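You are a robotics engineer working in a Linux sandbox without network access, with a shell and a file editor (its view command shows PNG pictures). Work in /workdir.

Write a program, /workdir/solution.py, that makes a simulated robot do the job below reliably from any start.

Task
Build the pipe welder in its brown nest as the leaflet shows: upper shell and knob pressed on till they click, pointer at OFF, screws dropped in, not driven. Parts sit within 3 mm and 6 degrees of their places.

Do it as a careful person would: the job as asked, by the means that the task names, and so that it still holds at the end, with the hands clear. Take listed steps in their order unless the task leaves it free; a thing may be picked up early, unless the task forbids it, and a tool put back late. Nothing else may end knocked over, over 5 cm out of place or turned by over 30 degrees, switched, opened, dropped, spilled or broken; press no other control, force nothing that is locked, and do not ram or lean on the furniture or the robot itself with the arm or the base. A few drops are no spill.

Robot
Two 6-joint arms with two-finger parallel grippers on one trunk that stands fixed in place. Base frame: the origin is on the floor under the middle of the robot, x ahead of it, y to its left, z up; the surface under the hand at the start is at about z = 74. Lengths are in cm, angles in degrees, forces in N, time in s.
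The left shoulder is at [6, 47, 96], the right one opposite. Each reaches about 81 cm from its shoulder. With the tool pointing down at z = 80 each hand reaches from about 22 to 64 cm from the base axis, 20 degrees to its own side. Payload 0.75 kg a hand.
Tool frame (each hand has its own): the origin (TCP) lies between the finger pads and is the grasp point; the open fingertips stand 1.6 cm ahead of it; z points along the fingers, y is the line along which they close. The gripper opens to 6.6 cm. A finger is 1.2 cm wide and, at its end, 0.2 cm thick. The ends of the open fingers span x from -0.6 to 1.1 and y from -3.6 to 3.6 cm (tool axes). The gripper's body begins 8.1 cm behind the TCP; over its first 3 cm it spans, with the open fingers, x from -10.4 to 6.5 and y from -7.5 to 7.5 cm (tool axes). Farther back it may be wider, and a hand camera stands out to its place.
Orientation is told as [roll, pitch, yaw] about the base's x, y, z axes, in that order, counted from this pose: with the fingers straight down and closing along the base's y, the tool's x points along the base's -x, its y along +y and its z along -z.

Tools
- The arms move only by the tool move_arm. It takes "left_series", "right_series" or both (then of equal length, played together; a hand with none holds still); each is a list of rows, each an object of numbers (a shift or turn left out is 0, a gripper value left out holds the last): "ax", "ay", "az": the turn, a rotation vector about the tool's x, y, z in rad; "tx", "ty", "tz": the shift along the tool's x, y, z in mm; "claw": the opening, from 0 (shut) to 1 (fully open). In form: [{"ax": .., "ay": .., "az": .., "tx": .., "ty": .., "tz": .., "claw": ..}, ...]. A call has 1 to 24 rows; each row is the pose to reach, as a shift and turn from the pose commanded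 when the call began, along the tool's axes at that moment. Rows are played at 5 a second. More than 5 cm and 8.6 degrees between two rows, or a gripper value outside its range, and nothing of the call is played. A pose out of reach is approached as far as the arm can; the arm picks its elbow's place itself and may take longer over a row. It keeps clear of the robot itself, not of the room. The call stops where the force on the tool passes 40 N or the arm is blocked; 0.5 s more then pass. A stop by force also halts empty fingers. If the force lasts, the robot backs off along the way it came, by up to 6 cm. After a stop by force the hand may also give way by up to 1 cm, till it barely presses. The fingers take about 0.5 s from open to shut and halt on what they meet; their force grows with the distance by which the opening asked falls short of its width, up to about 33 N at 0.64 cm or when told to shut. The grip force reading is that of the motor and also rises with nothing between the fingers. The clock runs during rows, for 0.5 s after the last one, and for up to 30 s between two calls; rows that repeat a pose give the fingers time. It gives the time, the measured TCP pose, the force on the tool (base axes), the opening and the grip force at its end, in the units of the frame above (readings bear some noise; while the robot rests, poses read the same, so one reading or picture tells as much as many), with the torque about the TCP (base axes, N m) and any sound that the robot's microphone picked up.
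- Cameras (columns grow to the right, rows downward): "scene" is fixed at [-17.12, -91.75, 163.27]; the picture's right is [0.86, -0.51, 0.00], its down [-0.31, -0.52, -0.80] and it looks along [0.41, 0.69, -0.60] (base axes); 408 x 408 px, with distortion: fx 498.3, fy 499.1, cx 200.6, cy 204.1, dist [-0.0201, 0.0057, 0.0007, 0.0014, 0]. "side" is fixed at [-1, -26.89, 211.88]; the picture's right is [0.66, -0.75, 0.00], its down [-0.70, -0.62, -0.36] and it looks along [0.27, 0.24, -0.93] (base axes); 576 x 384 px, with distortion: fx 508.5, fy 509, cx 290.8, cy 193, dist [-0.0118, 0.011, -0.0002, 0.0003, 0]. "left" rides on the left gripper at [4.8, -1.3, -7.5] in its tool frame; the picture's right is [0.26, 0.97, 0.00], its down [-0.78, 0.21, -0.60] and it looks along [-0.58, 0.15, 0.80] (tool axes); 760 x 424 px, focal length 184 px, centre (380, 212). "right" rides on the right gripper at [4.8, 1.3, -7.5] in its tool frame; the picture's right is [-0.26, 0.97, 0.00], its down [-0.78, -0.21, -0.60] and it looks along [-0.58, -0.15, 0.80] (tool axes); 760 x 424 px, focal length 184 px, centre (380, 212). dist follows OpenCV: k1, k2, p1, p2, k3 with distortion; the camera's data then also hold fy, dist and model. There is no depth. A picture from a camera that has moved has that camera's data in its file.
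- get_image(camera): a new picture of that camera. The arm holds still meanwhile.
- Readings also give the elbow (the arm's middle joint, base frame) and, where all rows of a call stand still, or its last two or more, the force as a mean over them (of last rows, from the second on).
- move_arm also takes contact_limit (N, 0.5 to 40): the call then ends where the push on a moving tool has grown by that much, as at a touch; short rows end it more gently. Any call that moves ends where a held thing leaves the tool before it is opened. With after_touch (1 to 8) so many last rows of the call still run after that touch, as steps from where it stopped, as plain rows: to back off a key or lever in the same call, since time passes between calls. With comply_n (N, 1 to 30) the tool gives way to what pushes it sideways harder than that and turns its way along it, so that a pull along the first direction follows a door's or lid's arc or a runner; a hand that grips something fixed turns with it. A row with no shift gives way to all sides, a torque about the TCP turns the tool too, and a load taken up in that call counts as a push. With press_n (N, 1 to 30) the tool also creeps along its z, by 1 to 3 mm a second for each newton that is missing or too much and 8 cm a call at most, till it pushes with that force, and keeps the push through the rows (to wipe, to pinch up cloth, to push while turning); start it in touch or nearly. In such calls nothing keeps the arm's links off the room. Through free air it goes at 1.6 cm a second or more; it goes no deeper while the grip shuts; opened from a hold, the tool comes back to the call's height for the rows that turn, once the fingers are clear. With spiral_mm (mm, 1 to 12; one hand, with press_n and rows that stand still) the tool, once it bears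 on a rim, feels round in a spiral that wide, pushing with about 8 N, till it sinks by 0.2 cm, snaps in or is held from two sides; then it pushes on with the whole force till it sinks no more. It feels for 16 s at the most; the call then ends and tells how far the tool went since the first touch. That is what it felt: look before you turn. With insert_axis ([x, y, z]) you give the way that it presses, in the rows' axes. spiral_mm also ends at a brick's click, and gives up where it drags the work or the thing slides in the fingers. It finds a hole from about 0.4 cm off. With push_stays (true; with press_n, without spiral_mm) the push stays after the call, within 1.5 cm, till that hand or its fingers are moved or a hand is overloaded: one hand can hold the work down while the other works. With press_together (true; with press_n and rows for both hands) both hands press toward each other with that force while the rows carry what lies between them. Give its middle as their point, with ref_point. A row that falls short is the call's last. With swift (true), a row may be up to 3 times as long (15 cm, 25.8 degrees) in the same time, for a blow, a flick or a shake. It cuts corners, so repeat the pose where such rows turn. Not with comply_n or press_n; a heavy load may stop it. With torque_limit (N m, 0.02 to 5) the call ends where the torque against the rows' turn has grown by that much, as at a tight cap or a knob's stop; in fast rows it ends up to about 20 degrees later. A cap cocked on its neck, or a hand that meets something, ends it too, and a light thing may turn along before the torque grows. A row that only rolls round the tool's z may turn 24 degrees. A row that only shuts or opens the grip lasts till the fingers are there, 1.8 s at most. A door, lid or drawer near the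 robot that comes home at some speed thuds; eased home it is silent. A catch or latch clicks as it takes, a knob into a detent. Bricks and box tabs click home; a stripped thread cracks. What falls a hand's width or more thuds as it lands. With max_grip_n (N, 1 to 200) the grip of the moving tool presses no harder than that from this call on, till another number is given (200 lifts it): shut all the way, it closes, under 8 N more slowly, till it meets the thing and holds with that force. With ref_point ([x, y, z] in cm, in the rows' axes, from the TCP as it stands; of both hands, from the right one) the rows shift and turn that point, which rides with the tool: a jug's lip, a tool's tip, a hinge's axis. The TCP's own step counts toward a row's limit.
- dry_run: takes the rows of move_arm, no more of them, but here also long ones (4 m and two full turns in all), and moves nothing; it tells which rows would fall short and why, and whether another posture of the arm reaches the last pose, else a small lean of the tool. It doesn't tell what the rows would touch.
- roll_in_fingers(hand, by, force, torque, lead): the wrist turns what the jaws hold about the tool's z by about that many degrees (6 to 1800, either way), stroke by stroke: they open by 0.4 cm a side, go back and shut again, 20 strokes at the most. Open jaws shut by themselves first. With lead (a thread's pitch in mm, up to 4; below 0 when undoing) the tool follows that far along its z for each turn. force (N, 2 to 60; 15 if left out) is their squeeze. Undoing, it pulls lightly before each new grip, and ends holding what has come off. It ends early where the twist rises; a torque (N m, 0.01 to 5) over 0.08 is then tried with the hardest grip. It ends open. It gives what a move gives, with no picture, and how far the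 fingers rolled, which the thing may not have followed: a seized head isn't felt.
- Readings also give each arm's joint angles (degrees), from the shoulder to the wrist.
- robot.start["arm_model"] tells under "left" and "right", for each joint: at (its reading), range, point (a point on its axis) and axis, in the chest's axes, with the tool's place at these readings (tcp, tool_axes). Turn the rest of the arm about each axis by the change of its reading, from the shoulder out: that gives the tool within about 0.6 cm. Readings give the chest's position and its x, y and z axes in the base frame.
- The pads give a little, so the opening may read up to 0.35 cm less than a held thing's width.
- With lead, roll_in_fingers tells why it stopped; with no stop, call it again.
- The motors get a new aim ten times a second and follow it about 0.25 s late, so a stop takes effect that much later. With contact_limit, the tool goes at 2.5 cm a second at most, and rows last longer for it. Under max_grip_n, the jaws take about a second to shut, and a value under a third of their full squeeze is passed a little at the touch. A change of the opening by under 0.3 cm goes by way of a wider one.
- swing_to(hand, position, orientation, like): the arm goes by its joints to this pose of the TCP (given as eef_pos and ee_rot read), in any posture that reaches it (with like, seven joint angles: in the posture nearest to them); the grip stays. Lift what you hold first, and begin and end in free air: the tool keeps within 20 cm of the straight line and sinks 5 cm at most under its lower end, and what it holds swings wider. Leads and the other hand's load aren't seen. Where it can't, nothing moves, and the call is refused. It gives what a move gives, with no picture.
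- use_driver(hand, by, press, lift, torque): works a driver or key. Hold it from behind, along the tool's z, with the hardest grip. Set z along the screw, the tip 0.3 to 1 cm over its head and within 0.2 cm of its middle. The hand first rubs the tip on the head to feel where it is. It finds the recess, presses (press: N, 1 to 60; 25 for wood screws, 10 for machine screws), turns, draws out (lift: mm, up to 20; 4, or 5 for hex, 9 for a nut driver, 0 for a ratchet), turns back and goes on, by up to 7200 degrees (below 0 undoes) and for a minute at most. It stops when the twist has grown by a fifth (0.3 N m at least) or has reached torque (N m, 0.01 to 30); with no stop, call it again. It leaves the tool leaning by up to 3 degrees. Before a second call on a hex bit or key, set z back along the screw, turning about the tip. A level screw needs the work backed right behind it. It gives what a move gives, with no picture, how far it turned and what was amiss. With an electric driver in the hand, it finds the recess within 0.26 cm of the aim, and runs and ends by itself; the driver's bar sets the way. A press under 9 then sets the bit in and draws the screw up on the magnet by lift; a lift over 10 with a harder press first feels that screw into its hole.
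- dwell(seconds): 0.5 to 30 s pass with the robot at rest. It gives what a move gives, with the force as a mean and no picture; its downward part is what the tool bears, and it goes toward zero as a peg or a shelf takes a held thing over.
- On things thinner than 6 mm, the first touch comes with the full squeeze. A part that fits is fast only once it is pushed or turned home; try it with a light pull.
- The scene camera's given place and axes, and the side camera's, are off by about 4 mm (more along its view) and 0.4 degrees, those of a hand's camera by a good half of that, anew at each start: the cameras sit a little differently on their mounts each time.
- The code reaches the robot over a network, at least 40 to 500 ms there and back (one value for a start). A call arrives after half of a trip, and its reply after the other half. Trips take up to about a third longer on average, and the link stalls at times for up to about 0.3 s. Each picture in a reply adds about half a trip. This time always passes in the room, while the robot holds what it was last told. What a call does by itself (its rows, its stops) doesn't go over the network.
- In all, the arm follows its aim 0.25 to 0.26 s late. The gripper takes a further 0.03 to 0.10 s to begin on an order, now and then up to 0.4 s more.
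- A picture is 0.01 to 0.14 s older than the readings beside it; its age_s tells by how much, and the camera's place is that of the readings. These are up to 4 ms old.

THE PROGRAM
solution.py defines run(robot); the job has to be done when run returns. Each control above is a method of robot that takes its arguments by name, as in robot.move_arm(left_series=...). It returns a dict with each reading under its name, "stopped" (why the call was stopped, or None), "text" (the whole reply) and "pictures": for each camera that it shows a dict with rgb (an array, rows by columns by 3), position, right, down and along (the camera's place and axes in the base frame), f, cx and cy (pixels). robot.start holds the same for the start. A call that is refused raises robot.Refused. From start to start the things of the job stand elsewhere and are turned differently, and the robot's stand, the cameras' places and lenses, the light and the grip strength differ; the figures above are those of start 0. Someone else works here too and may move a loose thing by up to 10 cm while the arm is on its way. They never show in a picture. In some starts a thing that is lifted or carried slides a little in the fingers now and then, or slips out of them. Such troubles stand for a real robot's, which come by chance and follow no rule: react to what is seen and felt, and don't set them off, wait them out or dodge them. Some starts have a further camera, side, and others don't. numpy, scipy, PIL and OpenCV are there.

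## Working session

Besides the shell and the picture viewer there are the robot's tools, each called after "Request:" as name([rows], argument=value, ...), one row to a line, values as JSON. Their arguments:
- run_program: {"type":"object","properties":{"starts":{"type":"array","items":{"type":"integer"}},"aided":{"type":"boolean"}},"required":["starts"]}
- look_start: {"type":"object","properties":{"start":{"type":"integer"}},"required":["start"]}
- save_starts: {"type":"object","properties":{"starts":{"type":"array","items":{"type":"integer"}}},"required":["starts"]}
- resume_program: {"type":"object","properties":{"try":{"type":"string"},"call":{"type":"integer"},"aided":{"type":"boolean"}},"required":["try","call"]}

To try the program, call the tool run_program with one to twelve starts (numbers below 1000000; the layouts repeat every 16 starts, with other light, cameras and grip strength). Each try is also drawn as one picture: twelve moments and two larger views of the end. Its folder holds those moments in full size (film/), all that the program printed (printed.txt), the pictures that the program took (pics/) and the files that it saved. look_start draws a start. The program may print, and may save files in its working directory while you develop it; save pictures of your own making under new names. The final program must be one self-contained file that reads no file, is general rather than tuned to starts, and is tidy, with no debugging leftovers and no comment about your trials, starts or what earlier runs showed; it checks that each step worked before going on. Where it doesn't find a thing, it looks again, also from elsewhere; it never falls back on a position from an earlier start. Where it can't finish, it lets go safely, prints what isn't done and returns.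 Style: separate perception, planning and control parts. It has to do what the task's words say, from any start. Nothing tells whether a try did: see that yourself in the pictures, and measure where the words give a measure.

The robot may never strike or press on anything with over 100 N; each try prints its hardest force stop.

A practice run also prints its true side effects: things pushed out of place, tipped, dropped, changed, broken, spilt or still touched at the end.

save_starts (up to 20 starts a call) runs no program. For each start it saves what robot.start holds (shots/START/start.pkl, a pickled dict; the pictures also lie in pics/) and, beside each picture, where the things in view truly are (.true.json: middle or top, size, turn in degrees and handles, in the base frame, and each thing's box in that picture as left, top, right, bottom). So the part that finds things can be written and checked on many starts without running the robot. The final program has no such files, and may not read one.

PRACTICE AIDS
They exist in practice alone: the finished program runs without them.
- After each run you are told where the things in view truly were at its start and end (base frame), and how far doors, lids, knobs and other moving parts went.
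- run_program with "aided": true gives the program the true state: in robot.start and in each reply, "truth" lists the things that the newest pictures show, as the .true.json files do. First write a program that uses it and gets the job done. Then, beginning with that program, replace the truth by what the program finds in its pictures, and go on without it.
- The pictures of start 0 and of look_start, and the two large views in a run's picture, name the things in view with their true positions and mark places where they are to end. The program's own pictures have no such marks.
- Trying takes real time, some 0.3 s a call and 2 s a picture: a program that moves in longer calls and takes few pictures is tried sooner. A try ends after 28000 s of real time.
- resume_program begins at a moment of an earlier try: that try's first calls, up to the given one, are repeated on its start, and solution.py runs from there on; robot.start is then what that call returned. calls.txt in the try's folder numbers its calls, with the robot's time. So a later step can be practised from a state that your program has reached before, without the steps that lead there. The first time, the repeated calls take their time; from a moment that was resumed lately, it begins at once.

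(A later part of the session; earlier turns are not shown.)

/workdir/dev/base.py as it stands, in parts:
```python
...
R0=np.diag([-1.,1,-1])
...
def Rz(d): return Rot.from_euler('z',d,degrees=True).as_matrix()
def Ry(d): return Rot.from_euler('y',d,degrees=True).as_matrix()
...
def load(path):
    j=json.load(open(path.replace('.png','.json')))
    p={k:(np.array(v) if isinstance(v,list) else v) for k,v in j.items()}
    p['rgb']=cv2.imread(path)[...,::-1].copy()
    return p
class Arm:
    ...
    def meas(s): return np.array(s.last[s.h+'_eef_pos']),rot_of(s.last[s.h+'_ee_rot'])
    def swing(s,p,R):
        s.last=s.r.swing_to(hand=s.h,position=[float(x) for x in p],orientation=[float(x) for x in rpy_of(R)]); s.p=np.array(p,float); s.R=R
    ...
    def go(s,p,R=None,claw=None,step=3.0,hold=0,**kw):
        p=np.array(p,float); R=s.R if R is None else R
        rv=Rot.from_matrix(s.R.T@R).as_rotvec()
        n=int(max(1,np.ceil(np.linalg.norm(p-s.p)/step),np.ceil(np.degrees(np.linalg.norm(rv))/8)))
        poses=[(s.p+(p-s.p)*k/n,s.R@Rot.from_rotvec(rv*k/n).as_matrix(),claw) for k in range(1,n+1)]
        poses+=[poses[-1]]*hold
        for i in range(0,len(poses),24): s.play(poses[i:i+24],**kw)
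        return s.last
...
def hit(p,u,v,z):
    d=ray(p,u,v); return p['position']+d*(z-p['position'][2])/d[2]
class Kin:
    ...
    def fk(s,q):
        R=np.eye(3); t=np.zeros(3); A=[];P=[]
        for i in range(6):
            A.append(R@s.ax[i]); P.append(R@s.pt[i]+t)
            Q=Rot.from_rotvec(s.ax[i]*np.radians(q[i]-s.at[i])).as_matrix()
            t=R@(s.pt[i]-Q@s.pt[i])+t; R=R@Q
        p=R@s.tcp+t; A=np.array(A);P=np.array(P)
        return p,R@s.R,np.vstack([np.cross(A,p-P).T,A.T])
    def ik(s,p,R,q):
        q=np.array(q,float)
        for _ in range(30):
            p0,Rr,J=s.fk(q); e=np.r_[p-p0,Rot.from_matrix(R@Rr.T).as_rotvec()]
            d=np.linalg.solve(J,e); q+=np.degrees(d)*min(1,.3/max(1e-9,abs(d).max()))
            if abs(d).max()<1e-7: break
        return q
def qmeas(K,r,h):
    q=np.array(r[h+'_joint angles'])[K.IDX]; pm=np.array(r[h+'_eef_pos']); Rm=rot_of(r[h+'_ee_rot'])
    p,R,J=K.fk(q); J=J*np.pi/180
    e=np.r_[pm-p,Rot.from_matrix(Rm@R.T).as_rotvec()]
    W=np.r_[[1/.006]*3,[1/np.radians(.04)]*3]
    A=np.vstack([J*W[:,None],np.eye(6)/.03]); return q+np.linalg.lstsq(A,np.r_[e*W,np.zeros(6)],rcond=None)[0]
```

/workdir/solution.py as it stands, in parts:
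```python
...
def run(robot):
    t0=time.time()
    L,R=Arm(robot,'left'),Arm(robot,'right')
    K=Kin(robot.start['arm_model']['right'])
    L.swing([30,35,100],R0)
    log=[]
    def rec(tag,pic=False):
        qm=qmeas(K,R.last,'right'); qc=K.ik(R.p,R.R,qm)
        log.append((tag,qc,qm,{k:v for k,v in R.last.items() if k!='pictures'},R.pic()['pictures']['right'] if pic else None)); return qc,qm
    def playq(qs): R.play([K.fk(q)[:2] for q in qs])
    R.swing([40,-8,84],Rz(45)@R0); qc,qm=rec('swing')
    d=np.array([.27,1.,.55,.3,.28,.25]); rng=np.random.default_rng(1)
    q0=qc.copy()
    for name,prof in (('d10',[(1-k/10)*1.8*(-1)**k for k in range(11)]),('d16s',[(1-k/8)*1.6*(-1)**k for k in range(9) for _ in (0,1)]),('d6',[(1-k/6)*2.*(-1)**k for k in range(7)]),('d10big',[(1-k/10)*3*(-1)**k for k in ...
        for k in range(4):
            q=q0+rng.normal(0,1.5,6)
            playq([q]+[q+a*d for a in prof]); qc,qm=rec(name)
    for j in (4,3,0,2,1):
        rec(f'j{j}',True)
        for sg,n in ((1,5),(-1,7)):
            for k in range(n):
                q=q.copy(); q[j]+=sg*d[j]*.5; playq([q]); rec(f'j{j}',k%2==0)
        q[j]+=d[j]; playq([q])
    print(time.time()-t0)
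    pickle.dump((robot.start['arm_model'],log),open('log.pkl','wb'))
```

Request:
run_program(starts=[0,1,2])

```text
start 0: the program crashed; ended at 20 s after 8 calls; force stops 0; side effects: none; picture: runs/007_start0/film.png
truly, at the start (base frame, cm): lower shell middle [32.2, 34.4, 74.9], turned -92.0 degrees; heater unit middle [55.9, 24.5, 75.8], turned 88.0 degrees; green indicator middle [47.7, -21.6, 76.2], turned -90.0 degrees; red indicator middle [47.7, -26.2, 76.2], turned -90.0 degrees; lamp keeper middle [28.6, -10.1, 74.6], turned -45.0 degrees; shaft bush middle [42.8, -27.2, 74.6], turned -102.0 degrees; dial thermostat middle [55.0, -13.7, 76.1], turned -174.0 degrees; terminal block middle [63.6, -31.3, 75.0], turned 81.0 degrees; blue capacitor middle [35.0, -38.5, 75.0], turned -126.0 degrees; rocker switch middle [41.3, -18.4, 74.8], turned -116.0 degrees; mains inlet middle [60.5, -11.7, 74.8], turned 171.0 degrees; mica shield middle [58.4, -33.0, 76.0], turned -90.0 degrees; upper shell middle [34.9, -28.7, 74.9], turned -90.0 degrees; pointer knob middle [52.2, -37.9, 75.4], turned 94.0 degrees; leaflet middle [74.7, 7.3, 87.3], turned -87.0 degrees
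truly, at the end (base frame, cm): lower shell middle [32.2, 34.4, 74.9], turned -92.0 degrees; heater unit middle [55.9, 24.5, 75.8], turned 88.0 degrees; green indicator middle [47.7, -21.6, 76.2], turned -90.0 degrees; red indicator middle [47.7, -26.2, 76.2], turned -90.0 degrees; lamp keeper middle [28.6, -10.1, 74.6], turned -45.0 degrees; shaft bush middle [42.8, -27.2, 74.6], turned -102.0 degrees; dial thermostat middle [55.0, -13.7, 76.1], turned -174.0 degrees; terminal block middle [63.6, -31.3, 75.0], turned 81.0 degrees; blue capacitor middle [35.0, -38.5, 75.0], turned -126.0 degrees; rocker switch middle [41.3, -18.4, 74.8], turned -116.0 degrees; mains inlet middle [60.5, -11.7, 74.8], turned 171.0 degrees; mica shield middle [58.4, -33.0, 76.0], turned -90.0 degrees; upper shell middle [34.9, -28.7, 74.9], turned -90.0 degrees; pointer knob middle [52.2, -37.9, 75.4], turned 94.0 degrees; leaflet middle [74.7, 7.3, 87.3], turned -87.0 degrees; black test plug middle [52.1, -50.0, 74.6], turned -90.0 degrees
Traceback (most recent call last):
  File "solution.py", line 20, in run
    playq([q]+[q+a*d for a in prof]); qc,qm=rec(name)
    ~~~~~^^^^^^^^^^^^^^^^^^^^^^^^^^^
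  File "solution.py", line 13, in playq
    def playq(qs): R.play([K.fk(q)[:2] for q in qs])
                   ~~~~~~^^^^^^^^^^^^^^^^^^^^^^^^^^^
  File "/workdir/dev/base.py", line 31, in play
    s.last=s.r.move_arm(**{s.h+'_series':[s.row(*q) for q in poses]},**kw)
           ~~~~~~~~~~~~^^^^^^^^^^^^^^^^^^^^^^^^^^^^^^^^^^^^^^^^^^^^^^^^^^^
Refused: row 1 steps farther than a row can; nothing moved

start 1: the program crashed; ended at 20 s after 8 calls; force stops 0; side effects: none; picture: runs/007_start1/film.png
truly, at the start (base frame, cm): lower shell middle [31.7, 28.6, 74.9], turned -90.0 degrees; heater unit middle [48.3, 17.2, 75.8], turned -42.0 degrees; green indicator middle [42.7, -26.6, 76.2], turned -90.0 degrees; red indicator middle [42.7, -31.2, 76.2], turned -90.0 degrees; lamp keeper middle [31.9, -37.4, 74.6], turned -10.0 degrees; shaft bush middle [48.3, -24.5, 75.2], turned 22.0 degrees; dial thermostat middle [58.2, -8.1, 76.1], turned 19.0 degrees; terminal block middle [24.6, -11.0, 75.0], turned -118.0 degrees; blue capacitor middle [58.0, -38.3, 74.4], turned -12.0 degrees; rocker switch middle [64.6, -31.5, 74.8], turned -14.0 degrees; mains inlet middle [49.8, -28.5, 75.4], turned 2.0 degrees; mica shield middle [53.4, -38.0, 76.0], turned -90.0 degrees; upper shell middle [28.5, -25.6, 74.9], turned 85.0 degrees; pointer knob middle [45.1, -35.5, 75.4], turned -10.0 degrees; black test plug middle [47.1, -55.0, 74.6], turned -90.0 degrees; leaflet middle [72.6, -1.2, 87.3], turned -89.0 degrees
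truly, at the end (base frame, cm): lower shell middle [31.7, 28.6, 74.9], turned -90.0 degrees; heater unit middle [48.3, 17.2, 75.8], turned -42.0 degrees; green indicator middle [42.7, -26.6, 76.2], turned -90.0 degrees; red indicator middle [42.7, -31.2, 76.2], turned -90.0 degrees; lamp keeper middle [31.9, -37.4, 74.6], turned -10.0 degrees; shaft bush middle [48.3, -24.5, 75.2], turned 22.0 degrees; dial thermostat middle [58.2, -8.1, 76.1], turned 19.0 degrees; terminal block middle [24.6, -11.0, 75.0], turned -118.0 degrees; blue capacitor middle [58.0, -38.3, 74.4], turned -12.0 degrees; rocker switch middle [64.6, -31.5, 74.8], turned -14.0 degrees; mains inlet middle [49.8, -28.5, 75.4], turned 2.0 degrees; mica shield middle [53.4, -38.0, 76.0], turned -90.0 degrees; shell screw middle [52.7, 4.0, 75.7], turned -90.0 degrees; shell screw middle [52.7, -6.5, 75.7], turned -90.0 degrees; shell screw middle [52.7, -10.0, 75.7], turned -90.0 degrees; upper shell middle [28.5, -25.6, 74.9], turned 85.0 degrees
Traceback (most recent call last):
  File "solution.py", line 20, in run
    playq([q]+[q+a*d for a in prof]); qc,qm=rec(name)
    ~~~~~^^^^^^^^^^^^^^^^^^^^^^^^^^^
  File "solution.py", line 13, in playq
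    def playq(qs): R.play([K.fk(q)[:2] for q in qs])
                   ~~~~~~^^^^^^^^^^^^^^^^^^^^^^^^^^^
  File "/workdir/dev/base.py", line 31, in play
    s.last=s.r.move_arm(**{s.h+'_series':[s.row(*q) for q in poses]},**kw)
           ~~~~~~~~~~~~^^^^^^^^^^^^^^^^^^^^^^^^^^^^^^^^^^^^^^^^^^^^^^^^^^^
Refused: row 1 steps farther than a row can; nothing moved

start 2: the program crashed; ended at 20 s after 8 calls; force stops 0; side effects: none; picture: runs/007_start2/film.png
truly, at the start (base frame, cm): lower shell middle [30.3, 34.2, 74.9], turned -156.0 degrees; heater unit middle [45.8, 12.2, 75.8], turned 0.0 degrees; green indicator middle [42.7, -26.6, 76.2], turned -90.0 degrees; red indicator middle [42.7, -31.2, 76.2], turned -90.0 degrees; lamp keeper middle [63.0, -34.9, 74.6], turned -105.0 degrees; shaft bush middle [35.9, -23.2, 74.6], turned 17.0 degrees; dial thermostat middle [50.8, -29.1, 76.7], turned 13.0 degrees; terminal block middle [56.3, -20.1, 75.0], turned 28.0 degrees; blue capacitor middle [47.9, -0.7, 75.0], turned -85.0 degrees; rocker switch middle [38.4, -27.8, 74.8], turned -172.0 degrees; mains inlet middle [67.7, -32.4, 74.8], turned -8.0 degrees; mica shield middle [53.4, -38.0, 76.0], turned -90.0 degrees; upper shell middle [28.2, -34.4, 74.9], turned -103.0 degrees; pointer knob middle [47.5, -36.8, 75.4], turned 108.0 degrees
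truly, at the end (base frame, cm): lower shell middle [30.3, 34.2, 74.9], turned -156.0 degrees; heater unit middle [45.8, 12.2, 75.8], turned 0.0 degrees; green indicator middle [42.7, -26.6, 76.2], turned -90.0 degrees; red indicator middle [42.7, -31.2, 76.2], turned -90.0 degrees; lamp keeper middle [63.0, -34.9, 74.6], turned -105.0 degrees; shaft bush middle [35.9, -23.2, 74.6], turned 17.0 degrees; dial thermostat middle [50.8, -29.1, 76.7], turned 13.0 degrees; terminal block middle [56.3, -20.1, 75.0], turned 28.0 degrees; blue capacitor middle [47.9, -0.7, 75.0], turned -85.0 degrees; rocker switch middle [38.4, -27.8, 74.8], turned -172.0 degrees; mains inlet middle [67.7, -32.4, 74.8], turned -8.0 degrees; mica shield middle [53.4, -38.0, 76.0], turned -90.0 degrees; shell screw middle [52.7, -6.5, 75.7], turned -90.0 degrees; shell screw middle [52.7, -10.0, 75.7], turned -90.0 degrees; upper shell middle [28.2, -34.4, 74.9], turned -103.0 degrees; pointer knob middle [47.5, -36.8, 75.4], turned 108.0 degrees
Traceback (most recent call last):
  File "solution.py", line 20, in run
    playq([q]+[q+a*d for a in prof]); qc,qm=rec(name)
    ~~~~~^^^^^^^^^^^^^^^^^^^^^^^^^^^
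  File "solution.py", line 13, in playq
    def playq(qs): R.play([K.fk(q)[:2] for q in qs])
                   ~~~~~~^^^^^^^^^^^^^^^^^^^^^^^^^^^
  File "/workdir/dev/base.py", line 31, in play
    s.last=s.r.move_arm(**{s.h+'_series':[s.row(*q) for q in poses]},**kw)
           ~~~~~~~~~~~~^^^^^^^^^^^^^^^^^^^^^^^^^^^^^^^^^^^^^^^^^^^^^^^^^^^
Refused: row 1 steps farther than a row can; nothing moved
```

```bash
cd /workdir; ls -l --time-style=full-iso runs/*/log.pkl runs/*/solution.py | tail -12; top -bn1 | head -12
```

```text
-rw-r--r-- 1 agent agent   1197 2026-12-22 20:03:14.244318493 +0000 runs/002_start0/solution.py
-rw-r--r-- 1 agent agent    831 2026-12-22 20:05:01.063004535 +0000 runs/003_start6/solution.py
-rw-r--r-- 1 agent agent    898 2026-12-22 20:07:04.069266516 +0000 runs/004_start9/solution.py
-rw-r--r-- 1 agent agent    772 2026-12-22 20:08:24.750743374 +0000 runs/005_start9/solution.py
-rw-r--r-- 1 agent agent 400901 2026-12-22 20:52:52.492712731 +0000 runs/006_start0/log.pkl
-rw-r--r-- 1 agent agent   1010 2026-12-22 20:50:11.208977172 +0000 runs/006_start0/solution.py
-rw-r--r-- 1 agent agent   1393 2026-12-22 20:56:11.167156113 +0000 runs/007_start0/solution.py
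-rw-r--r-- 1 agent agent   1393 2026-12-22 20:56:14.985381774 +0000 runs/007_start1/solution.py
-rw-r--r-- 1 agent agent   1393 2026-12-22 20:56:10.578624133 +0000 runs/007_start2/solution.py
top - 20:56:37 up 58 min,  0 users,  load average: 0.00, 0.06, 0.06
Tasks: 81 total, 1 running, 80 sleep, 0 d-sleep, 0 stopped, 0 zombie
%Cpu(s):  0.0 us,  0.0 sy,  0.0 ni, 97.6 id,  2.4 wa,  0.0 hi,  0.0 si,  0.0 st 
MiB Mem :   3984.8 total,   3635.5 free,    287.2 used,    279.1 buff/cache     
MiB Swap:      0.0 total,      0.0 free,      0.0 used.   3697.6 avail Mem 

  PID USER      PR  NI    VIRT    RES    SHR S  %CPU  %MEM     TIME+ COMMAND
    1 root      10 -10   66048  13572  10164 S   0.0   0.3   0:07.97 process_a+
    2 root      20   0       0      0      0 S   0.0   0.0   0:00.00 kthreadd
    3 root      20   0       0      0      0 S   0.0   0.0   0:00.00 pool_work+
    4 root       0 -20       0      0      0 I   0.0   0.0   0:00.00 kworker/R+
    5 root       0 -20       0      0      0 I   0.0   0.0   0:00.00 kworker/R+
```

```bash
cd /workdir
sed -i 's/q=q0+rng.normal(0,1.5,6)/q=q0+rng.uniform(-1.1,1.1,6)/; s/(1-k\/10)\*3\*/(1-k\/10)*2.4*/' solution.py; sed -i 's/playq(\[q\]+\[q+a\*d for a in prof\])/playq([q,q+prof[0]*d*.3]+[q+a*d for a in prof])/; s/d=np.array(\[.27,1.,.55,.3,.28,.25\])/d=np.array([.27,1.,-.55,.3,.28,.25])/; s/q\[j\]+=sg\*d\[j\]\*.5/q[j]+=sg*abs(d[j])*.5/; s/q\[j\]+=d\[j\];/q[j]+=abs(d[j]);/' solution.py
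```

```text
(no output)
```

Request:
run_program(starts=[0,2])

```text
start 0: the program ran to its end; ended at 130 s after 123 calls; force stops 0; side effects: none; picture: runs/008_start0/film.png
truly, at the start (base frame, cm): lower shell middle [32.2, 34.4, 74.9], turned -92.0 degrees; heater unit middle [55.9, 24.5, 75.8], turned 88.0 degrees; green indicator middle [47.7, -21.6, 76.2], turned -90.0 degrees; red indicator middle [47.7, -26.2, 76.2], turned -90.0 degrees; lamp keeper middle [28.6, -10.1, 74.6], turned -45.0 degrees; shaft bush middle [42.8, -27.2, 74.6], turned -102.0 degrees; dial thermostat middle [55.0, -13.7, 76.1], turned -174.0 degrees; terminal block middle [63.6, -31.3, 75.0], turned 81.0 degrees; blue capacitor middle [35.0, -38.5, 75.0], turned -126.0 degrees; rocker switch middle [41.3, -18.4, 74.8], turned -116.0 degrees; mains inlet middle [60.5, -11.7, 74.8], turned 171.0 degrees; mica shield middle [58.4, -33.0, 76.0], turned -90.0 degrees; upper shell middle [34.9, -28.7, 74.9], turned -90.0 degrees; pointer knob middle [52.2, -37.9, 75.4], turned 94.0 degrees; leaflet middle [74.7, 7.3, 87.3], turned -87.0 degrees
truly, at the end (base frame, cm): lower shell middle [32.2, 34.4, 74.9], turned -92.0 degrees; heater unit middle [55.9, 24.5, 75.8], turned 88.0 degrees; green indicator middle [47.7, -21.6, 76.2], turned -90.0 degrees; red indicator middle [47.7, -26.2, 76.2], turned -90.0 degrees; lamp keeper middle [28.6, -10.1, 74.6], turned -45.0 degrees; shaft bush middle [42.8, -27.2, 74.6], turned -102.0 degrees; dial thermostat middle [55.0, -13.7, 76.1], turned -174.0 degrees; terminal block middle [63.6, -31.3, 75.0], turned 81.0 degrees; blue capacitor middle [35.0, -38.5, 75.0], turned -126.0 degrees; rocker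 switch middle [41.3, -18.4, 74.8], turned -116.0 degrees; mains inlet middle [60.5, -11.7, 74.8], turned 171.0 degrees; mica shield middle [58.4, -33.0, 76.0], turned -90.0 degrees; upper shell middle [34.9, -28.7, 74.9], turned -90.0 degrees; pointer knob middle [52.2, -37.9, 75.4], turned 94.0 degrees; leaflet middle [74.7, 7.3, 87.3], turned -87.0 degrees; black test plug middle [52.1, -50.0, 74.6], turned -90.0 degrees
130.6262505054474

start 2: the program ran to its end; ended at 118 s after 123 calls; force stops 0; side effects: none; picture: runs/008_start2/film.png
truly, at the start (base frame, cm): lower shell middle [30.3, 34.2, 74.9], turned -156.0 degrees; heater unit middle [45.8, 12.2, 75.8], turned 0.0 degrees; green indicator middle [42.7, -26.6, 76.2], turned -90.0 degrees; red indicator middle [42.7, -31.2, 76.2], turned -90.0 degrees; lamp keeper middle [63.0, -34.9, 74.6], turned -105.0 degrees; shaft bush middle [35.9, -23.2, 74.6], turned 17.0 degrees; dial thermostat middle [50.8, -29.1, 76.7], turned 13.0 degrees; terminal block middle [56.3, -20.1, 75.0], turned 28.0 degrees; blue capacitor middle [47.9, -0.7, 75.0], turned -85.0 degrees; rocker switch middle [38.4, -27.8, 74.8], turned -172.0 degrees; mains inlet middle [67.7, -32.4, 74.8], turned -8.0 degrees; mica shield middle [53.4, -38.0, 76.0], turned -90.0 degrees; upper shell middle [28.2, -34.4, 74.9], turned -103.0 degrees; pointer knob middle [47.5, -36.8, 75.4], turned 108.0 degrees
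truly, at the end (base frame, cm): lower shell middle [30.3, 34.2, 74.9], turned -156.0 degrees; heater unit middle [45.8, 12.2, 75.8], turned 0.0 degrees; green indicator middle [42.7, -26.6, 76.2], turned -90.0 degrees; red indicator middle [42.7, -31.2, 76.2], turned -90.0 degrees; lamp keeper middle [63.0, -34.9, 74.6], turned -105.0 degrees; shaft bush middle [35.9, -23.2, 74.6], turned 17.0 degrees; dial thermostat middle [50.8, -29.1, 76.7], turned 13.0 degrees; terminal block middle [56.3, -20.1, 75.0], turned 28.0 degrees; blue capacitor middle [47.9, -0.7, 75.0], turned -85.0 degrees; rocker switch middle [38.4, -27.8, 74.8], turned -172.0 degrees; mains inlet middle [67.7, -32.4, 74.8], turned -8.0 degrees; mica shield middle [53.4, -38.0, 76.0], turned -90.0 degrees; shell screw middle [52.7, 4.0, 75.7], turned -90.0 degrees; shell screw middle [52.7, -6.5, 75.7], turned -90.0 degrees; upper shell middle [28.2, -34.4, 74.9], turned -103.0 degrees; pointer knob middle [47.5, -36.8, 75.4], turned 108.0 degrees
121.15977478027344
```

```bash
cd /workdir; cat > dev/an3.py <<'EOF'
import sys; sys.path.insert(0,'/workdir/dev')
from base import *
np.set_printoptions(precision=2,suppress=True,linewidth=200)
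for s in (0,2):
    m,log=pickle.load(open(f'runs/008_start{s}/log.pkl','rb'))
    print('start',s)
    for tag,qc,qm,r,pic in log:
        if tag[0]!='j': print(tag,qm-qc)
    for j in (4,3,0,2,1):
        l=[x for x in log if x[0]==f'j{j}']
        print(j,'cmd',np.array([x[1][j]-l[0][1][j] for x in l])); print(j,'mea',np.array([x[2][j]-l[0][2][j] for x in l]), 'others',np.ptp([x[2] for x in l],axis=0))
EOF
python3 dev/an3.py
```

```text
start 0
swing [-0.05  0.3   0.86 -0.01  0.43  0.04]
d10 [ 0.06  1.36  0.49 -0.12 -0.35  0.07]
d10 [-0.05  1.45  0.21 -0.1  -0.14 -0.07]
d10 [ 0.02  1.43  0.4   0.01 -0.03  0.16]
d10 [ 0.06  1.62  0.27  0.06 -0.16 -0.12]
d16s [ 0.06  1.    0.64 -0.13 -0.23  0.19]
d16s [ 0.01  1.4   0.34 -0.04 -0.04 -0.09]
d16s [-0.08  1.31  0.53 -0.04 -0.17  0.07]
d16s [ 0.09  0.89  0.24 -0.    0.29 -0.01]
d6 [ 0.06  1.38  0.73 -0.06 -0.1   0.04]
d6 [ 0.06  1.3   0.21 -0.09  0.42 -0.11]
d6 [ 0.25  1.6   0.42 -0.11 -0.02  0.11]
d6 [ 0.11  1.33  0.35 -0.14 -0.04  0.04]
d10big [ 0.03  1.24  0.46 -0.02 -0.23 -0.07]
d10big [ 0.21  1.47  0.42  0.05 -0.15  0.26]
d10big [ 0.09  1.23  1.01 -0.05 -0.3   0.13]
d10big [ 0.1   1.34  0.51  0.07 -0.04 -0.1 ]
4 cmd [ 0.    0.14  0.28  0.42  0.56  0.7   0.56  0.42  0.28  0.14 -0.   -0.14 -0.28]
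4 mea [ 0.    0.01  0.07  0.05  0.05  1.    0.99  0.99  0.96 -0.03 -0.02 -0.02 -0.02] others [0.03 0.13 0.16 0.22 1.03 0.04]
3 cmd [ 0.    0.15  0.3   0.45  0.6   0.75  0.6   0.45  0.3   0.15  0.   -0.15 -0.3 ]
3 mea [0.   0.05 0.05 0.05 0.72 0.73 0.73 0.73 0.61 0.61 0.6  0.45 0.16] others [0.07 0.09 0.21 0.73 0.24 0.32]
0 cmd [ 0.    0.14  0.27  0.4   0.54  0.67  0.54  0.4   0.27  0.14  0.   -0.13 -0.27]
0 mea [ 0.    0.01  0.18  0.34  0.41  0.37  0.39  0.39  0.4   0.4   0.25  0.21 -0.13] others [0.53 0.06 0.03 0.22 0.05 0.48]
2 cmd [ 0.    0.28  0.55  0.83  1.1   1.38  1.1   0.83  0.55  0.28  0.   -0.27 -0.55]
2 mea [ 0.    0.41  0.5   0.89  0.94  0.99  1.    0.98  0.93  0.64  0.39  0.31 -0.09] others [0.06 0.07 1.09 0.21 0.5  0.32]
1 cmd [ 0.   0.5  1.   1.5  2.   2.5  2.   1.5  1.   0.5 -0.  -0.5 -1. ]
1 mea [0.   0.   0.02 0.61 1.36 1.54 1.56 1.57 1.59 1.53 1.17 0.74 0.37] others [0.03 1.59 0.39 0.2  0.53 0.1 ]
start 2
swing [ 0.14  0.21  1.   -0.03  0.12  0.2 ]
d10 [-0.03  1.49  0.53  0.03  0.02  0.13]
d10 [-0.02  1.59  0.33  0.13 -0.05 -0.15]
d10 [-0.02  1.56  0.26 -0.07  0.01  0.16]
d10 [ 0.06  1.56  0.48 -0.01  0.23  0.06]
d16s [-0.05  1.47  0.53  0.07 -0.25  0.16]
d16s [ 0.13  1.11  0.57 -0.02  0.17 -0.08]
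d16s [ 0.04  0.97  0.87  0.06 -0.46 -0.03]
d16s [ 0.05  1.24  0.59 -0.15 -0.02  0.06]
d6 [ 0.09  1.69  0.24  0.15 -0.12  0.26]
d6 [-0.05  1.66  0.38  0.01  0.01 -0.02]
d6 [ 0.1   1.42  0.36  0.09  0.02 -0.  ]
d6 [ 0.12  1.31  0.67  0.   -0.12  0.1 ]
d10big [ 0.15  1.36  0.16 -0.06  0.11  0.11]
d10big [-0.09  1.31  0.4   0.14  0.13 -0.22]
d10big [0.02 1.09 0.67 0.09 0.02 0.02]
d10big [ 0.14  1.26  0.43 -0.01 -0.21  0.02]
4 cmd [ 0.    0.14  0.28  0.42  0.56  0.7   0.56  0.42  0.28  0.14 -0.   -0.14 -0.28]
4 mea [0.   0.1  0.1  0.54 0.54 0.54 0.55 0.55 0.53 0.44 0.28 0.28 0.27] others [0.06 0.08 0.14 0.12 0.55 0.14]
3 cmd [ 0.    0.15  0.3   0.45  0.6   0.75  0.6   0.45  0.3   0.15  0.   -0.15 -0.3 ]
3 mea [ 0.    0.    0.07  0.16  0.21  0.68  0.78  0.6   0.57  0.25  0.19  0.19 -0.15] others [0.03 0.06 0.12 0.93 0.24 0.22]
0 cmd [ 0.    0.14  0.27  0.4   0.54  0.67  0.54  0.41  0.27  0.14 -0.   -0.13 -0.27]
0 mea [ 0.    0.01  0.01  0.11  0.2   0.37  0.36  0.37  0.32  0.23  0.12  0.   -0.25] others [0.62 0.08 0.23 0.21 0.33 0.21]
2 cmd [ 0.    0.27  0.55  0.82  1.1   1.38  1.1   0.82  0.55  0.28  0.   -0.28 -0.55]
2 mea [ 0.    0.01  0.39  0.44  0.95  1.1   1.16  0.87  0.59  0.39  0.14 -0.12 -0.31] others [0.2  0.05 1.46 0.22 0.51 0.2 ]
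1 cmd [ 0.   0.5  1.   1.5  2.   2.5  2.   1.5  1.   0.5  0.  -0.5 -1. ]
1 mea [ 0.   -0.03  0.24  0.88  0.95  1.59  1.58  1.6   1.64  1.61  1.    0.63  0.09] others [0.11 1.67 0.63 0.2  0.55 0.4 ]
```

```bash
cd /workdir; cat > dev/an3.py <<'EOF'
import sys; sys.path.insert(0,'/workdir/dev')
from base import *
np.set_printoptions(precision=2,suppress=True,linewidth=200)
def plane_img(p,z=74.3):
    c=np.array([44,-6,z]); S=20
    R=np.array([p['right'],p['down'],p['along']]); K=np.array([[p['f'],0,p['cx']],[0,p['f'],p['cy']],[0,0,1]])
    H=K@R@np.c_[[1/S,0,0],[0,1/S,0],np.array([34,-16,z])-p['position']]
    return cv2.warpPerspective(cv2.cvtColor(p['rgb'],cv2.COLOR_RGB2GRAY),H,(400,400),flags=cv2.INTER_CUBIC|cv2.WARP_INVERSE_MAP)
for s in (0,):
    m,log=pickle.load(open(f'runs/008_start{s}/log.pkl','rb'))
    for j in (4,3,0,2):
        l=[x for x in log if x[0]==f'j{j}']
        g0=cv2.cvtColor(l[0][4]['rgb'],cv2.COLOR_RGB2GRAY); mask=cv2.erode((g0>70).astype(np.uint8),np.ones((25,25)))
        pts=cv2.goodFeaturesToTrack(g0,150,.01,8,mask=mask)
        p0=l[0][4]; X=np.array([hit(p0,*u,74.5) for u in pts[:,0]]); ok=np.linalg.norm(X-[42,-6,74],axis=1)<30
        Km=np.array([[p0['f'],0,380],[0,p0['f'],212],[0,0,1.]])
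        for x in l:
            o=''
            if x[4] is not None:
                p=x[4]; g=cv2.cvtColor(p['rgb'],cv2.COLOR_RGB2GRAY); p1,st,_=cv2.calcOpticalFlowPyrLK(g0,g,pts,None,winSize=(15,15))
                k=ok&(st[:,0]>0)
                _,rv,tv,inl=cv2.solvePnPRansac(X[k],p1[k],Km,None,reprojectionError=.6)
                Rc=cv2.Rodrigues(rv)[0].T; pc=-Rc@tv[:,0]
                Rr=np.array([p['right'],p['down'],p['along']]).T; t=Rr.T@(np.array(x[3]['right_eef_pos'])-p['position'])
                o=f"true-read tcp mm {10*(pc+Rc@t-x[3]['right_eef_pos'])} rot {np.degrees(Rot.from_matrix(Rc@Rr.T).as_rotvec())}"
            print(j,'%.2f'%(x[1][j]-l[0][1][j]),x[2]-l[0][2],10*(np.array(x[3]['right_eef_pos'])-l[0][3]['right_eef_pos']),o)
EOF
python3 dev/an3.py
```

```text
4 0.00 [0. 0. 0. 0. 0. 0.] [0. 0. 0.] true-read tcp mm [-398.18   75.52 -743.65] rot [ -75.67 -135.74  -43.97]
4 0.14 [-0.01 -0.02 -0.01 -0.    0.01 -0.  ] [0.1 0.  0.2] true-read tcp mm [-398.29   75.49 -743.85] rot [ -75.68 -135.72  -44.  ]
4 0.28 [-0.01 -0.01 -0.04 -0.16  0.07  0.02] [ 0.5 -0.4  0.3] 
4 0.42 [-0.02 -0.05  0.01 -0.17  0.05  0.02] [ 0.5 -0.5  0.4] true-read tcp mm [-398.74   76.1  -744.06] rot [ -75.51 -135.7   -43.92]
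4 0.56 [-0.01 -0.05  0.02 -0.16  0.05  0.02] [ 0.4 -0.5  0.4] 
4 0.70 [-0.02 -0.08 -0.06 -0.19  1.    0.01] [-1.3 -2.8  1.1] true-read tcp mm [-397.15   78.34 -744.98] rot [ -75.6  -136.14  -42.86]
4 0.56 [-0.03 -0.11 -0.07 -0.16  0.99  0.  ] [-1.2 -2.7  1.4] true-read tcp mm [-397.23   78.11 -745.33] rot [ -75.61 -136.11  -42.92]
4 0.42 [-0.03 -0.09 -0.14 -0.19  0.99  0.01] [-0.9 -2.5  1.6] 
4 0.28 [-0.03 -0.1  -0.14 -0.19  0.96  0.01] [-0.8 -2.4  1.6] true-read tcp mm [-397.38   77.94 -745.11] rot [ -75.53 -136.05  -42.98]
4 0.14 [-0.02 -0.11 -0.04 -0.19 -0.03 -0.02] [ 1.  -0.1  1.2] 
4 -0.00 [-0.03 -0.12 -0.03 -0.19 -0.02 -0.02] [ 1.  -0.2  1.2] true-read tcp mm [-399.32   75.38 -745.03] rot [ -75.36 -135.58  -44.19]
4 -0.14 [-0.03 -0.13 -0.03 -0.19 -0.02 -0.02] [ 1.  -0.2  1.3] 
4 -0.28 [-0.02 -0.13 -0.04 -0.22 -0.02 -0.01] [ 1.1 -0.1  1.4] true-read tcp mm [-399.42   75.24 -745.23] rot [ -75.35 -135.56  -44.23]
3 0.00 [0. 0. 0. 0. 0. 0.] [0. 0. 0.] true-read tcp mm [-399.49   75.28 -745.43] rot [ -75.34 -135.55  -44.25]
3 0.15 [ 0.   -0.01 -0.    0.05  0.03  0.13] [-0.2  0.1  0.1] true-read tcp mm [-395.74   76.82 -745.48] rot [  -8.75 -146.72  -26.83]
3 0.30 [-0.01 -0.03 -0.05  0.05  0.06  0.23] [0.  0.1 0.5] 
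3 0.45 [-0.   -0.02 -0.06  0.05  0.05  0.23] [0.  0.2 0.5] true-read tcp mm [-396.29   76.86 -745.85] rot [  -8.95 -146.67  -26.81]
3 0.60 [-0.05 -0.01 -0.09  0.72  0.12 -0.07] [-1.4  1.3  0.5] 
3 0.75 [-0.04 -0.02 -0.08  0.73  0.13 -0.07] [-1.5  1.3  0.6] true-read tcp mm [-398.25   74.19 -745.5 ] rot [ -76.14 -135.7   -44.49]
3 0.60 [-0.04 -0.04 -0.08  0.73  0.15 -0.07] [-1.5  1.3  0.8] true-read tcp mm [-398.22   74.21 -745.83] rot [ -76.13 -135.73  -44.47]
3 0.45 [-0.04 -0.03 -0.14  0.73  0.18 -0.07] [-1.4  1.4  1. ] 
3 0.30 [-0.04 -0.04 -0.2   0.61  0.24 -0.09] [-1.   1.3  1.3] true-read tcp mm [-398.59  164.22 -810.39] rot [ 75.74 134.06 -48.57]
3 0.15 [-0.05 -0.03 -0.21  0.61  0.21 -0.1 ] [-0.8  1.3  1.3] 
3 0.00 [-0.06 -0.05 -0.16  0.6   0.16 -0.1 ] [-0.8  1.2  1.3] true-read tcp mm [-398.77  163.49 -808.13] rot [ 76.31 134.98 -47.16]
3 -0.15 [-0.04 -0.09 -0.13  0.45  0.16 -0.07] [-0.6  0.9  1.4] 
3 -0.30 [-0.06 -0.08 -0.11  0.16  0.11 -0.07] [0.3 0.3 1.2] true-read tcp mm [-399.71   75.41 -746.57] rot [ -75.53 -135.55  -44.36]
0 0.00 [0. 0. 0. 0. 0. 0.] [0. 0. 0.] true-read tcp mm [-399.86   75.51 -746.44] rot [ -75.53 -135.54  -44.37]
0 0.14 [ 0.01 -0.01 -0.   -0.01  0.01  0.07] [0.  0.  0.1] true-read tcp mm [-399.89   75.51 -746.65] rot [ -75.59 -135.48  -44.36]
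0 0.27 [ 0.18 -0.01  0.   -0.01  0.01  0.29] [-1.2  1.   0.1] 
0 0.40 [ 0.34 -0.04 -0.   -0.01  0.02  0.42] [-2.3  2.   0.4] true-read tcp mm [-397.71   73.61 -747.09] rot [ -75.58 -135.45  -44.38]
0 0.54 [ 0.41 -0.04 -0.01 -0.01  0.02  0.47] [-2.7  2.4  0.4] 
0 0.67 [ 0.37 -0.05  0.02  0.1   0.03  0.11] [-2.9  2.3  0.4] true-read tcp mm [-397.07   72.97 -747.01] rot [ -75.3  -135.74  -44.5 ]
0 0.54 [ 0.39 -0.05  0.02  0.09  0.03  0.08] [-3.   2.4  0.4] true-read tcp mm [-396.93   72.73 -746.97] rot [ -75.3  -135.74  -44.52]
0 0.40 [ 0.39 -0.05  0.02  0.09  0.03 -0.02] [-3.   2.4  0.4] 
0 0.27 [ 0.4  -0.06  0.02 -0.11  0.05  0.38] [-2.6  2.   0.5] true-read tcp mm [-397.23  152.36 -884.83] rot [ 53.04  92.66 -91.67]
0 0.14 [ 0.4  -0.06  0.02 -0.11  0.05  0.38] [-2.6  2.   0.5] 
0 0.00 [ 0.25 -0.06  0.01 -0.12  0.01  0.4 ] [-1.4  1.2  0.5] true-read tcp mm [-398.42   74.28 -747.  ] rot [ -75.5  -135.41  -44.35]
0 -0.13 [ 0.21 -0.05  0.   -0.12  0.01  0.32] [-1.1  1.   0.5] 
0 -0.27 [-0.13 -0.05  0.01 -0.01  0.01  0.29] [ 0.9 -0.8  0.4] true-read tcp mm [-400.77   76.14 -746.76] rot [ -75.88 -135.18  -44.33]
2 0.00 [0. 0. 0. 0. 0. 0.] [0. 0. 0.] true-read tcp mm [-400.5    75.94 -746.88] rot [ -75.98 -135.19  -44.37]
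2 0.28 [-0.   -0.03  0.41  0.   -0.36  0.  ] [-0.6 -0.7 -1.7] true-read tcp mm [-389.9    76.92 -745.41] rot [ -75.99 -135.23  -44.3 ]
2 0.55 [ 0.02 -0.06  0.5   0.01 -0.16  0.01] [-1.5 -1.4 -1.8] 
2 0.83 [ 0.   -0.05  0.89  0.01 -0.38  0.  ] [-2.3 -2.6 -3.8] true-read tcp mm [-398.32   78.52 -743.11] rot [ -76.06 -135.47  -43.73]
2 1.10 [-0.   -0.06  0.94 -0.18 -0.35  0.13] [-2.1 -3.3 -3.9] 
2 1.38 [ 0.04 -0.06  0.99 -0.2   0.03 -0.2 ] [-3.3 -4.3 -4.1] true-read tcp mm [-397.22   80.2  -743.23] rot [ -75.69 -135.85  -43.09]
2 1.10 [ 0.05 -0.07  1.   -0.14  0.04 -0.16] [-3.6 -4.2 -4.1] true-read tcp mm [-396.93   80.09 -743.28] rot [ -75.8  -135.87  -43.1 ]
2 0.83 [ 0.05 -0.06  0.98 -0.14  0.13 -0.16] [-3.7 -4.3 -4.1] 
2 0.55 [ 0.05 -0.05  0.93 -0.2  -0.06 -0.09] [-3.  -3.8 -4. ] true-read tcp mm [-387.66   79.83 -743.18] rot [ -75.79 -135.68  -43.31]
2 0.28 [ 0.06 -0.05  0.64 -0.2  -0.03 -0.09] [-2.1 -2.6 -2.6] 
2 0.00 [ 0.06 -0.04  0.39 -0.05  0.12 -0.07] [-1.9 -1.6 -1.5] true-read tcp mm [-398.34   86.2  -745.43] rot [124.33 -77.07  23.05]
2 -0.27 [ 0.05 -0.03  0.31 -0.07  0.12 -0.11] [-1.5 -1.4 -1.2] 
2 -0.55 [ 0.05 -0.03 -0.09 -0.12  0.12 -0.1 ] [0.  0.1 0.7] true-read tcp mm [-390.6    75.69 -747.61] rot [ -75.67 -135.26  -44.4 ]
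```

```bash
cd /workdir; cat > solution.py <<'EOF'
import sys; sys.path.insert(0,'/workdir/dev')
from base import *
np.set_printoptions(precision=2,suppress=True,linewidth=200)
def run(robot):
    L,R=Arm(robot,'left'),Arm(robot,'right')
    K=Kin(robot.start['arm_model']['right'])
    log=[]
    def rec(tag):
        qm=qmeas(K,R.last,'right'); qc=K.ik(R.p,R.R,qm)
        log.append((tag,qc,qm,{k:v for k,v in R.last.items() if k!='pictures'}))
    R.swing([52,-47,86],R0)
    for tag,Rf in (('z',Rz),('y',Ry)):
        for sg in (1,-1):
            for k in range(24):
                R.go(R.p,Rf(sg*.1)@R.R); rec(tag)
    for sg in (1,-1):
        for k in range(20):
            R.go(R.p+[0,sg*.03,0]); rec('py')
    pickle.dump((robot.start['arm_model'],log),open('log.pkl','wb'))
EOF
cat > dev/an4.py <<'EOF'
import sys,glob; sys.path.insert(0,'/workdir/dev')
from base import *
np.set_printoptions(precision=2,suppress=True,linewidth=250)
m,log=pickle.load(open(sorted(glob.glob('runs/*/log.pkl'))[-1],'rb'))
for tag,js in (('z',[5]),('y',[4,2,1]),('py',[0,5])):
    l=[x for x in log if x[0]==tag]
    for j in js:
        print(tag,j,'cmd',' '.join('%d'%round(100*(x[1][j]-l[0][1][j])) for x in l)); print(tag,j,'mea',' '.join('%d'%round(100*(x[2][j]-l[0][1][j])) for x in l))
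EOF
```

```text
(no output)
```

Request:
run_program(starts=[2])

```text
start 2: the program ran to its end; ended at 114 s after 137 calls; force stops 0; side effects: none; picture: runs/009_start2/film.png
truly, at the start (base frame, cm): lower shell middle [30.3, 34.2, 74.9], turned -156.0 degrees; heater unit middle [45.8, 12.2, 75.8], turned 0.0 degrees; green indicator middle [42.7, -26.6, 76.2], turned -90.0 degrees; red indicator middle [42.7, -31.2, 76.2], turned -90.0 degrees; lamp keeper middle [63.0, -34.9, 74.6], turned -105.0 degrees; shaft bush middle [35.9, -23.2, 74.6], turned 17.0 degrees; dial thermostat middle [50.8, -29.1, 76.7], turned 13.0 degrees; terminal block middle [56.3, -20.1, 75.0], turned 28.0 degrees; blue capacitor middle [47.9, -0.7, 75.0], turned -85.0 degrees; rocker switch middle [38.4, -27.8, 74.8], turned -172.0 degrees; mains inlet middle [67.7, -32.4, 74.8], turned -8.0 degrees; mica shield middle [53.4, -38.0, 76.0], turned -90.0 degrees; upper shell middle [28.2, -34.4, 74.9], turned -103.0 degrees; pointer knob middle [47.5, -36.8, 75.4], turned 108.0 degrees
truly, at the end (base frame, cm): lower shell middle [30.3, 34.2, 74.9], turned -156.0 degrees; heater unit middle [45.8, 12.2, 75.8], turned 0.0 degrees; green indicator middle [42.7, -26.6, 76.2], turned -90.0 degrees; red indicator middle [42.7, -31.2, 76.2], turned -90.0 degrees; lamp keeper middle [63.0, -34.9, 74.6], turned -105.0 degrees; shaft bush middle [35.9, -23.2, 74.6], turned 17.0 degrees; dial thermostat middle [50.8, -29.1, 76.7], turned 13.0 degrees; terminal block middle [56.3, -20.1, 75.0], turned 28.0 degrees; blue capacitor middle [47.9, -0.7, 75.0], turned -85.0 degrees; rocker switch middle [38.4, -27.8, 74.8], turned -172.0 degrees; mains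 inlet middle [67.7, -32.4, 74.8], turned -8.0 degrees; mica shield middle [53.4, -38.0, 76.0], turned -90.0 degrees; upper shell middle [28.2, -34.4, 74.9], turned -103.0 degrees; pointer knob middle [47.5, -36.8, 75.4], turned 108.0 degrees; black test plug middle [47.1, -55.0, 74.6], turned -90.0 degrees; black test plug middle [47.1, -60.2, 74.6], turned -90.0 degrees
```

```bash
cd /workdir; python3 dev/an4.py
```

```text
z 5 cmd 0 -10 -20 -30 -40 -50 -60 -70 -80 -90 -100 -110 -120 -130 -140 -150 -160 -170 -180 -190 -200 -210 -220 -230 -220 -210 -200 -190 -180 -170 -160 -150 -140 -130 -120 -110 -100 -90 -80 -70 -60 -50 -40 -30 -20 -10 0 10
z 5 mea 33 33 33 33 33 -25 -25 -25 -25 -24 -27 -27 -126 -126 -126 -126 -126 -126 -136 -136 -186 -186 -186 -186 -195 -195 -195 -195 -195 -195 -195 -135 -135 -135 -135 -113 -113 -113 -113 -113 -105 -95 -95 -43 -43 -26 -26 -26
y 4 cmd 0 14 29 43 57 71 86 100 114 129 143 157 171 186 200 214 228 243 257 271 286 300 314 328 314 300 286 271 257 243 228 214 200 186 171 157 143 129 114 100 86 71 57 43 29 14 0 -14
y 4 mea -25 -26 -25 44 44 51 54 54 112 116 115 112 112 181 182 184 184 236 236 235 240 293 293 292 295 295 295 294 293 222 222 222 222 225 173 173 173 174 153 145 121 122 102 102 72 13 5 6
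y 2 cmd 0 -10 -21 -31 -41 -51 -62 -72 -82 -93 -103 -113 -123 -134 -144 -155 -165 -175 -186 -196 -206 -217 -227 -238 -227 -217 -206 -196 -186 -175 -165 -155 -144 -134 -123 -113 -103 -93 -82 -72 -62 -51 -41 -31 -21 -10 0 10
y 2 mea 58 58 59 26 25 24 20 18 -8 -13 -14 -14 -16 -77 -80 -85 -85 -113 -114 -115 -120 -144 -145 -147 -150 -150 -150 -151 -152 -134 -133 -132 -132 -131 -96 -95 -95 -93 -93 -87 -87 -86 -64 -63 -40 7 18 20
y 1 cmd 0 6 12 18 24 30 36 42 48 54 60 66 72 78 84 90 96 103 109 115 121 127 133 139 133 127 121 115 109 103 96 90 84 78 72 66 60 54 48 42 36 30 24 18 12 6 0 -6
y 1 mea 57 58 57 67 66 66 69 69 84 85 86 86 85 122 124 127 127 144 144 145 147 164 164 165 167 167 168 169 169 170 170 171 171 172 168 168 168 168 168 165 166 166 166 166 163 160 156 155
py 0 cmd 0 4 7 11 15 19 22 26 30 34 37 41 45 49 52 56 60 64 67 71 67 64 60 56 52 49 45 41 37 34 30 26 22 19 15 11 7 4 0 -4
py 0 mea -3 -3 -3 1 3 8 9 13 14 16 19 34 34 34 42 42 43 43 52 61 63 63 63 63 63 63 63 53 53 52 41 40 40 40 23 22 20 20 20 20
py 5 cmd 0 4 7 11 15 19 22 26 30 34 37 41 45 49 52 56 60 63 67 71 67 63 60 56 52 49 45 41 37 34 30 26 22 19 15 11 7 4 0 -4
py 5 mea 12 12 12 20 21 23 24 32 32 33 40 42 42 42 52 52 52 52 62 71 72 72 72 72 72 72 72 69 69 68 54 54 54 54 42 42 41 41 41 41
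```

```bash
cd /workdir
python3 - <<'EOF'
import cv2,numpy as np
for s in range(16):
    o=[]
    for h in ('left','right'):
        im=cv2.imread(f'shots/{s}/pics/000_{h}.png'); g=im.astype(np.float32).mean(2)
        gm=np.hypot(cv2.Sobel(g,5,1,0),cv2.Sobel(g,5,0,1)); gb=cv2.GaussianBlur(g,(0,0),2); gm2=np.hypot(cv2.Sobel(gb,5,1,0),cv2.Sobel(gb,5,0,1))
        k=gm2>np.percentile(gm2,99)
        n=np.median(np.abs(cv2.Laplacian(g,5))[(gm2<8)&(g>90)])
        o.append('%.2f n%.1f br%d'%(np.percentile(gm[k],80)/np.mean(gm2[k]),n,np.percentile(g,80)))
    print(s,o)
EOF
cat >> dev/base.py <<'EOF'
LIM=np.array([[-175,175],[-104,70],[2,178],[-175,175],[-105,126],[-175,175.]])
def reach(K,p,R,q0,margin=8):
    p0,Ra,_=K.fk(q0); rv=Rot.from_matrix(Ra.T@R).as_rotvec(); q=q0
    try:
        for k in range(1,9): q=K.ik(p0+(p-p0)*k/8,Ra@Rot.from_rotvec(rv*k/8).as_matrix(),q)
    except np.linalg.LinAlgError: return None
    pp,RR,_=K.fk(q)
    if np.linalg.norm(pp-p)>.01 or (q<LIM[:,0]+margin).any() or (q>LIM[:,1]-margin).any(): return None
    sh=K.pt[1]; w=p-20*R[:,2]
    if np.linalg.norm(w-sh)>59.6: return None
    return q
EOF
cat > solution.py <<'EOF'
import sys; sys.path.insert(0,'/workdir/dev')
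from base import *
def run(robot):
    A={h:Arm(robot,h) for h in ('left','right')}; K={h:Kin(robot.start['arm_model'][h]) for h in A}
    T={t['name']:t for t in robot.start['truth']}
    A['left'].swing([25,45,100],R0); A['right'].swing([25,-45,100],R0)
    for c in ('side','scene'): T.update({t['name']:t for t in robot.get_image(camera=c)['truth']})
    g=np.array(T['red indicator']['centre'])-[47.7,-26.2,76.2]
    for n,c in (('nest',[44,-5,74.6]),('nest2',[46,10,74.6]),('rack',[57.7,-3,76.5])): T[n]={'centre':list(g+c),'foot_top_z':[74,c[2]+1]}
    shots=[]
    for name in ['lower shell','heater unit','nest2','nest','rack','upper shell','red indicator','mica shield','lamp keeper','shaft bush','dial thermostat','terminal block','blue capacitor','rocker switch','mains inlet','pointer knob']:
        if name not in T: continue
        h='left' if T[name]['centre'][1]>3 else 'right'; a=A[h]; k=K[h]; c=np.array(T[name]['centre']); sg=1 if h=='left' else -1
        if h=='right' and A['left'].p[1]<40: A['left'].go([25,45,100],R0)
        az=np.degrees(np.arctan2(c[1]-47*sg,c[0]-6))
        near=[t for t in T.values() if 'foot_top_z' in t and t.get('name')!='leaflet' and np.linalg.norm(np.array(t['centre'])[:2]-c[:2])<9+max(t.get('size',[0]))/2]
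        top=max(t['foot_top_z'][1] for t in near)
        big='shell' in name or 'heater' in name or 'nest' in name
        views=[(y,p,o) for y in (-140,-90,-45,0,45,90,140) for p,o in (((0,2.5),(-12,-1),(-35,3)) if big else ((0,2.5),(-40,4)))]
        for y,p,o in views:
            R=Rz(az+y)@Ry(p)@R0; f=Rz(az+y)@[1,0,0]
            pos=c+f*o; pos[2]=top+1.6*np.cos(np.radians(p))+.8
            q0=k.ik(a.p,a.R,np.array(a.last[h+'_joint angles'])[k.IDX])
            mid=Rz(az)@Ry(-15)@R0
            if pos[0]>66+g[0] or reach(k,pos+[0,0,2],R,q0) is None: 
                continue
            try:
                a.go(np.r_[a.p[:2],max(a.p[2],83)]) if np.linalg.norm(a.p-pos)>8 else None
                a.swing(np.r_[pos[:2],84],R) if np.linalg.norm(a.p-pos)>8 or Rot.from_matrix(a.R.T@R).magnitude()>2 else None
            except robot.Refused: continue
            a.go(pos+[0,0,2],R)
            a.go(a.p-[0,0,min(2,a.meas()[0][2]-pos[2])],hold=1)
            r=a.pic(); shots.append((name,h,r['pictures'][h],{x:v for x,v in a.last.items() if x not in('pictures','truth')}))
    pickle.dump((robot.start['arm_model'],T,shots),open('scan.pkl','wb'))
    print(len(shots))
EOF
```

```text
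0 ['2.39 n2.0 br147', '2.77 n3.0 br182']
1 ['2.28 n2.0 br142', '2.35 n1.7 br160']
2 ['2.22 n3.7 br162', '2.70 n1.3 br168']
3 ['3.02 n4.0 br127', '3.27 n2.0 br149']
4 ['3.37 n2.3 br156', '3.48 n2.0 br171']
5 ['3.30 n2.7 br158', '2.68 n4.3 br176']
6 ['2.57 n1.7 br155', '3.08 n2.0 br164']
7 ['2.40 n1.7 br148', '3.54 n3.3 br138']
8 ['2.34 n4.3 br149', '2.44 n3.7 br164']
9 ['2.84 n2.0 br135', '3.23 n2.3 br184']
10 ['2.92 n2.7 br163', '2.89 n4.3 br158']
11 ['2.41 n3.0 br151', '2.16 n1.7 br159']
12 ['2.61 n1.3 br147', '2.06 n2.7 br161']
13 ['2.70 n2.3 br157', '2.59 n3.7 br137']
14 ['2.60 n4.7 br152', '2.97 n3.7 br160']
15 ['2.58 n4.0 br151', '2.67 n2.0 br127']
```

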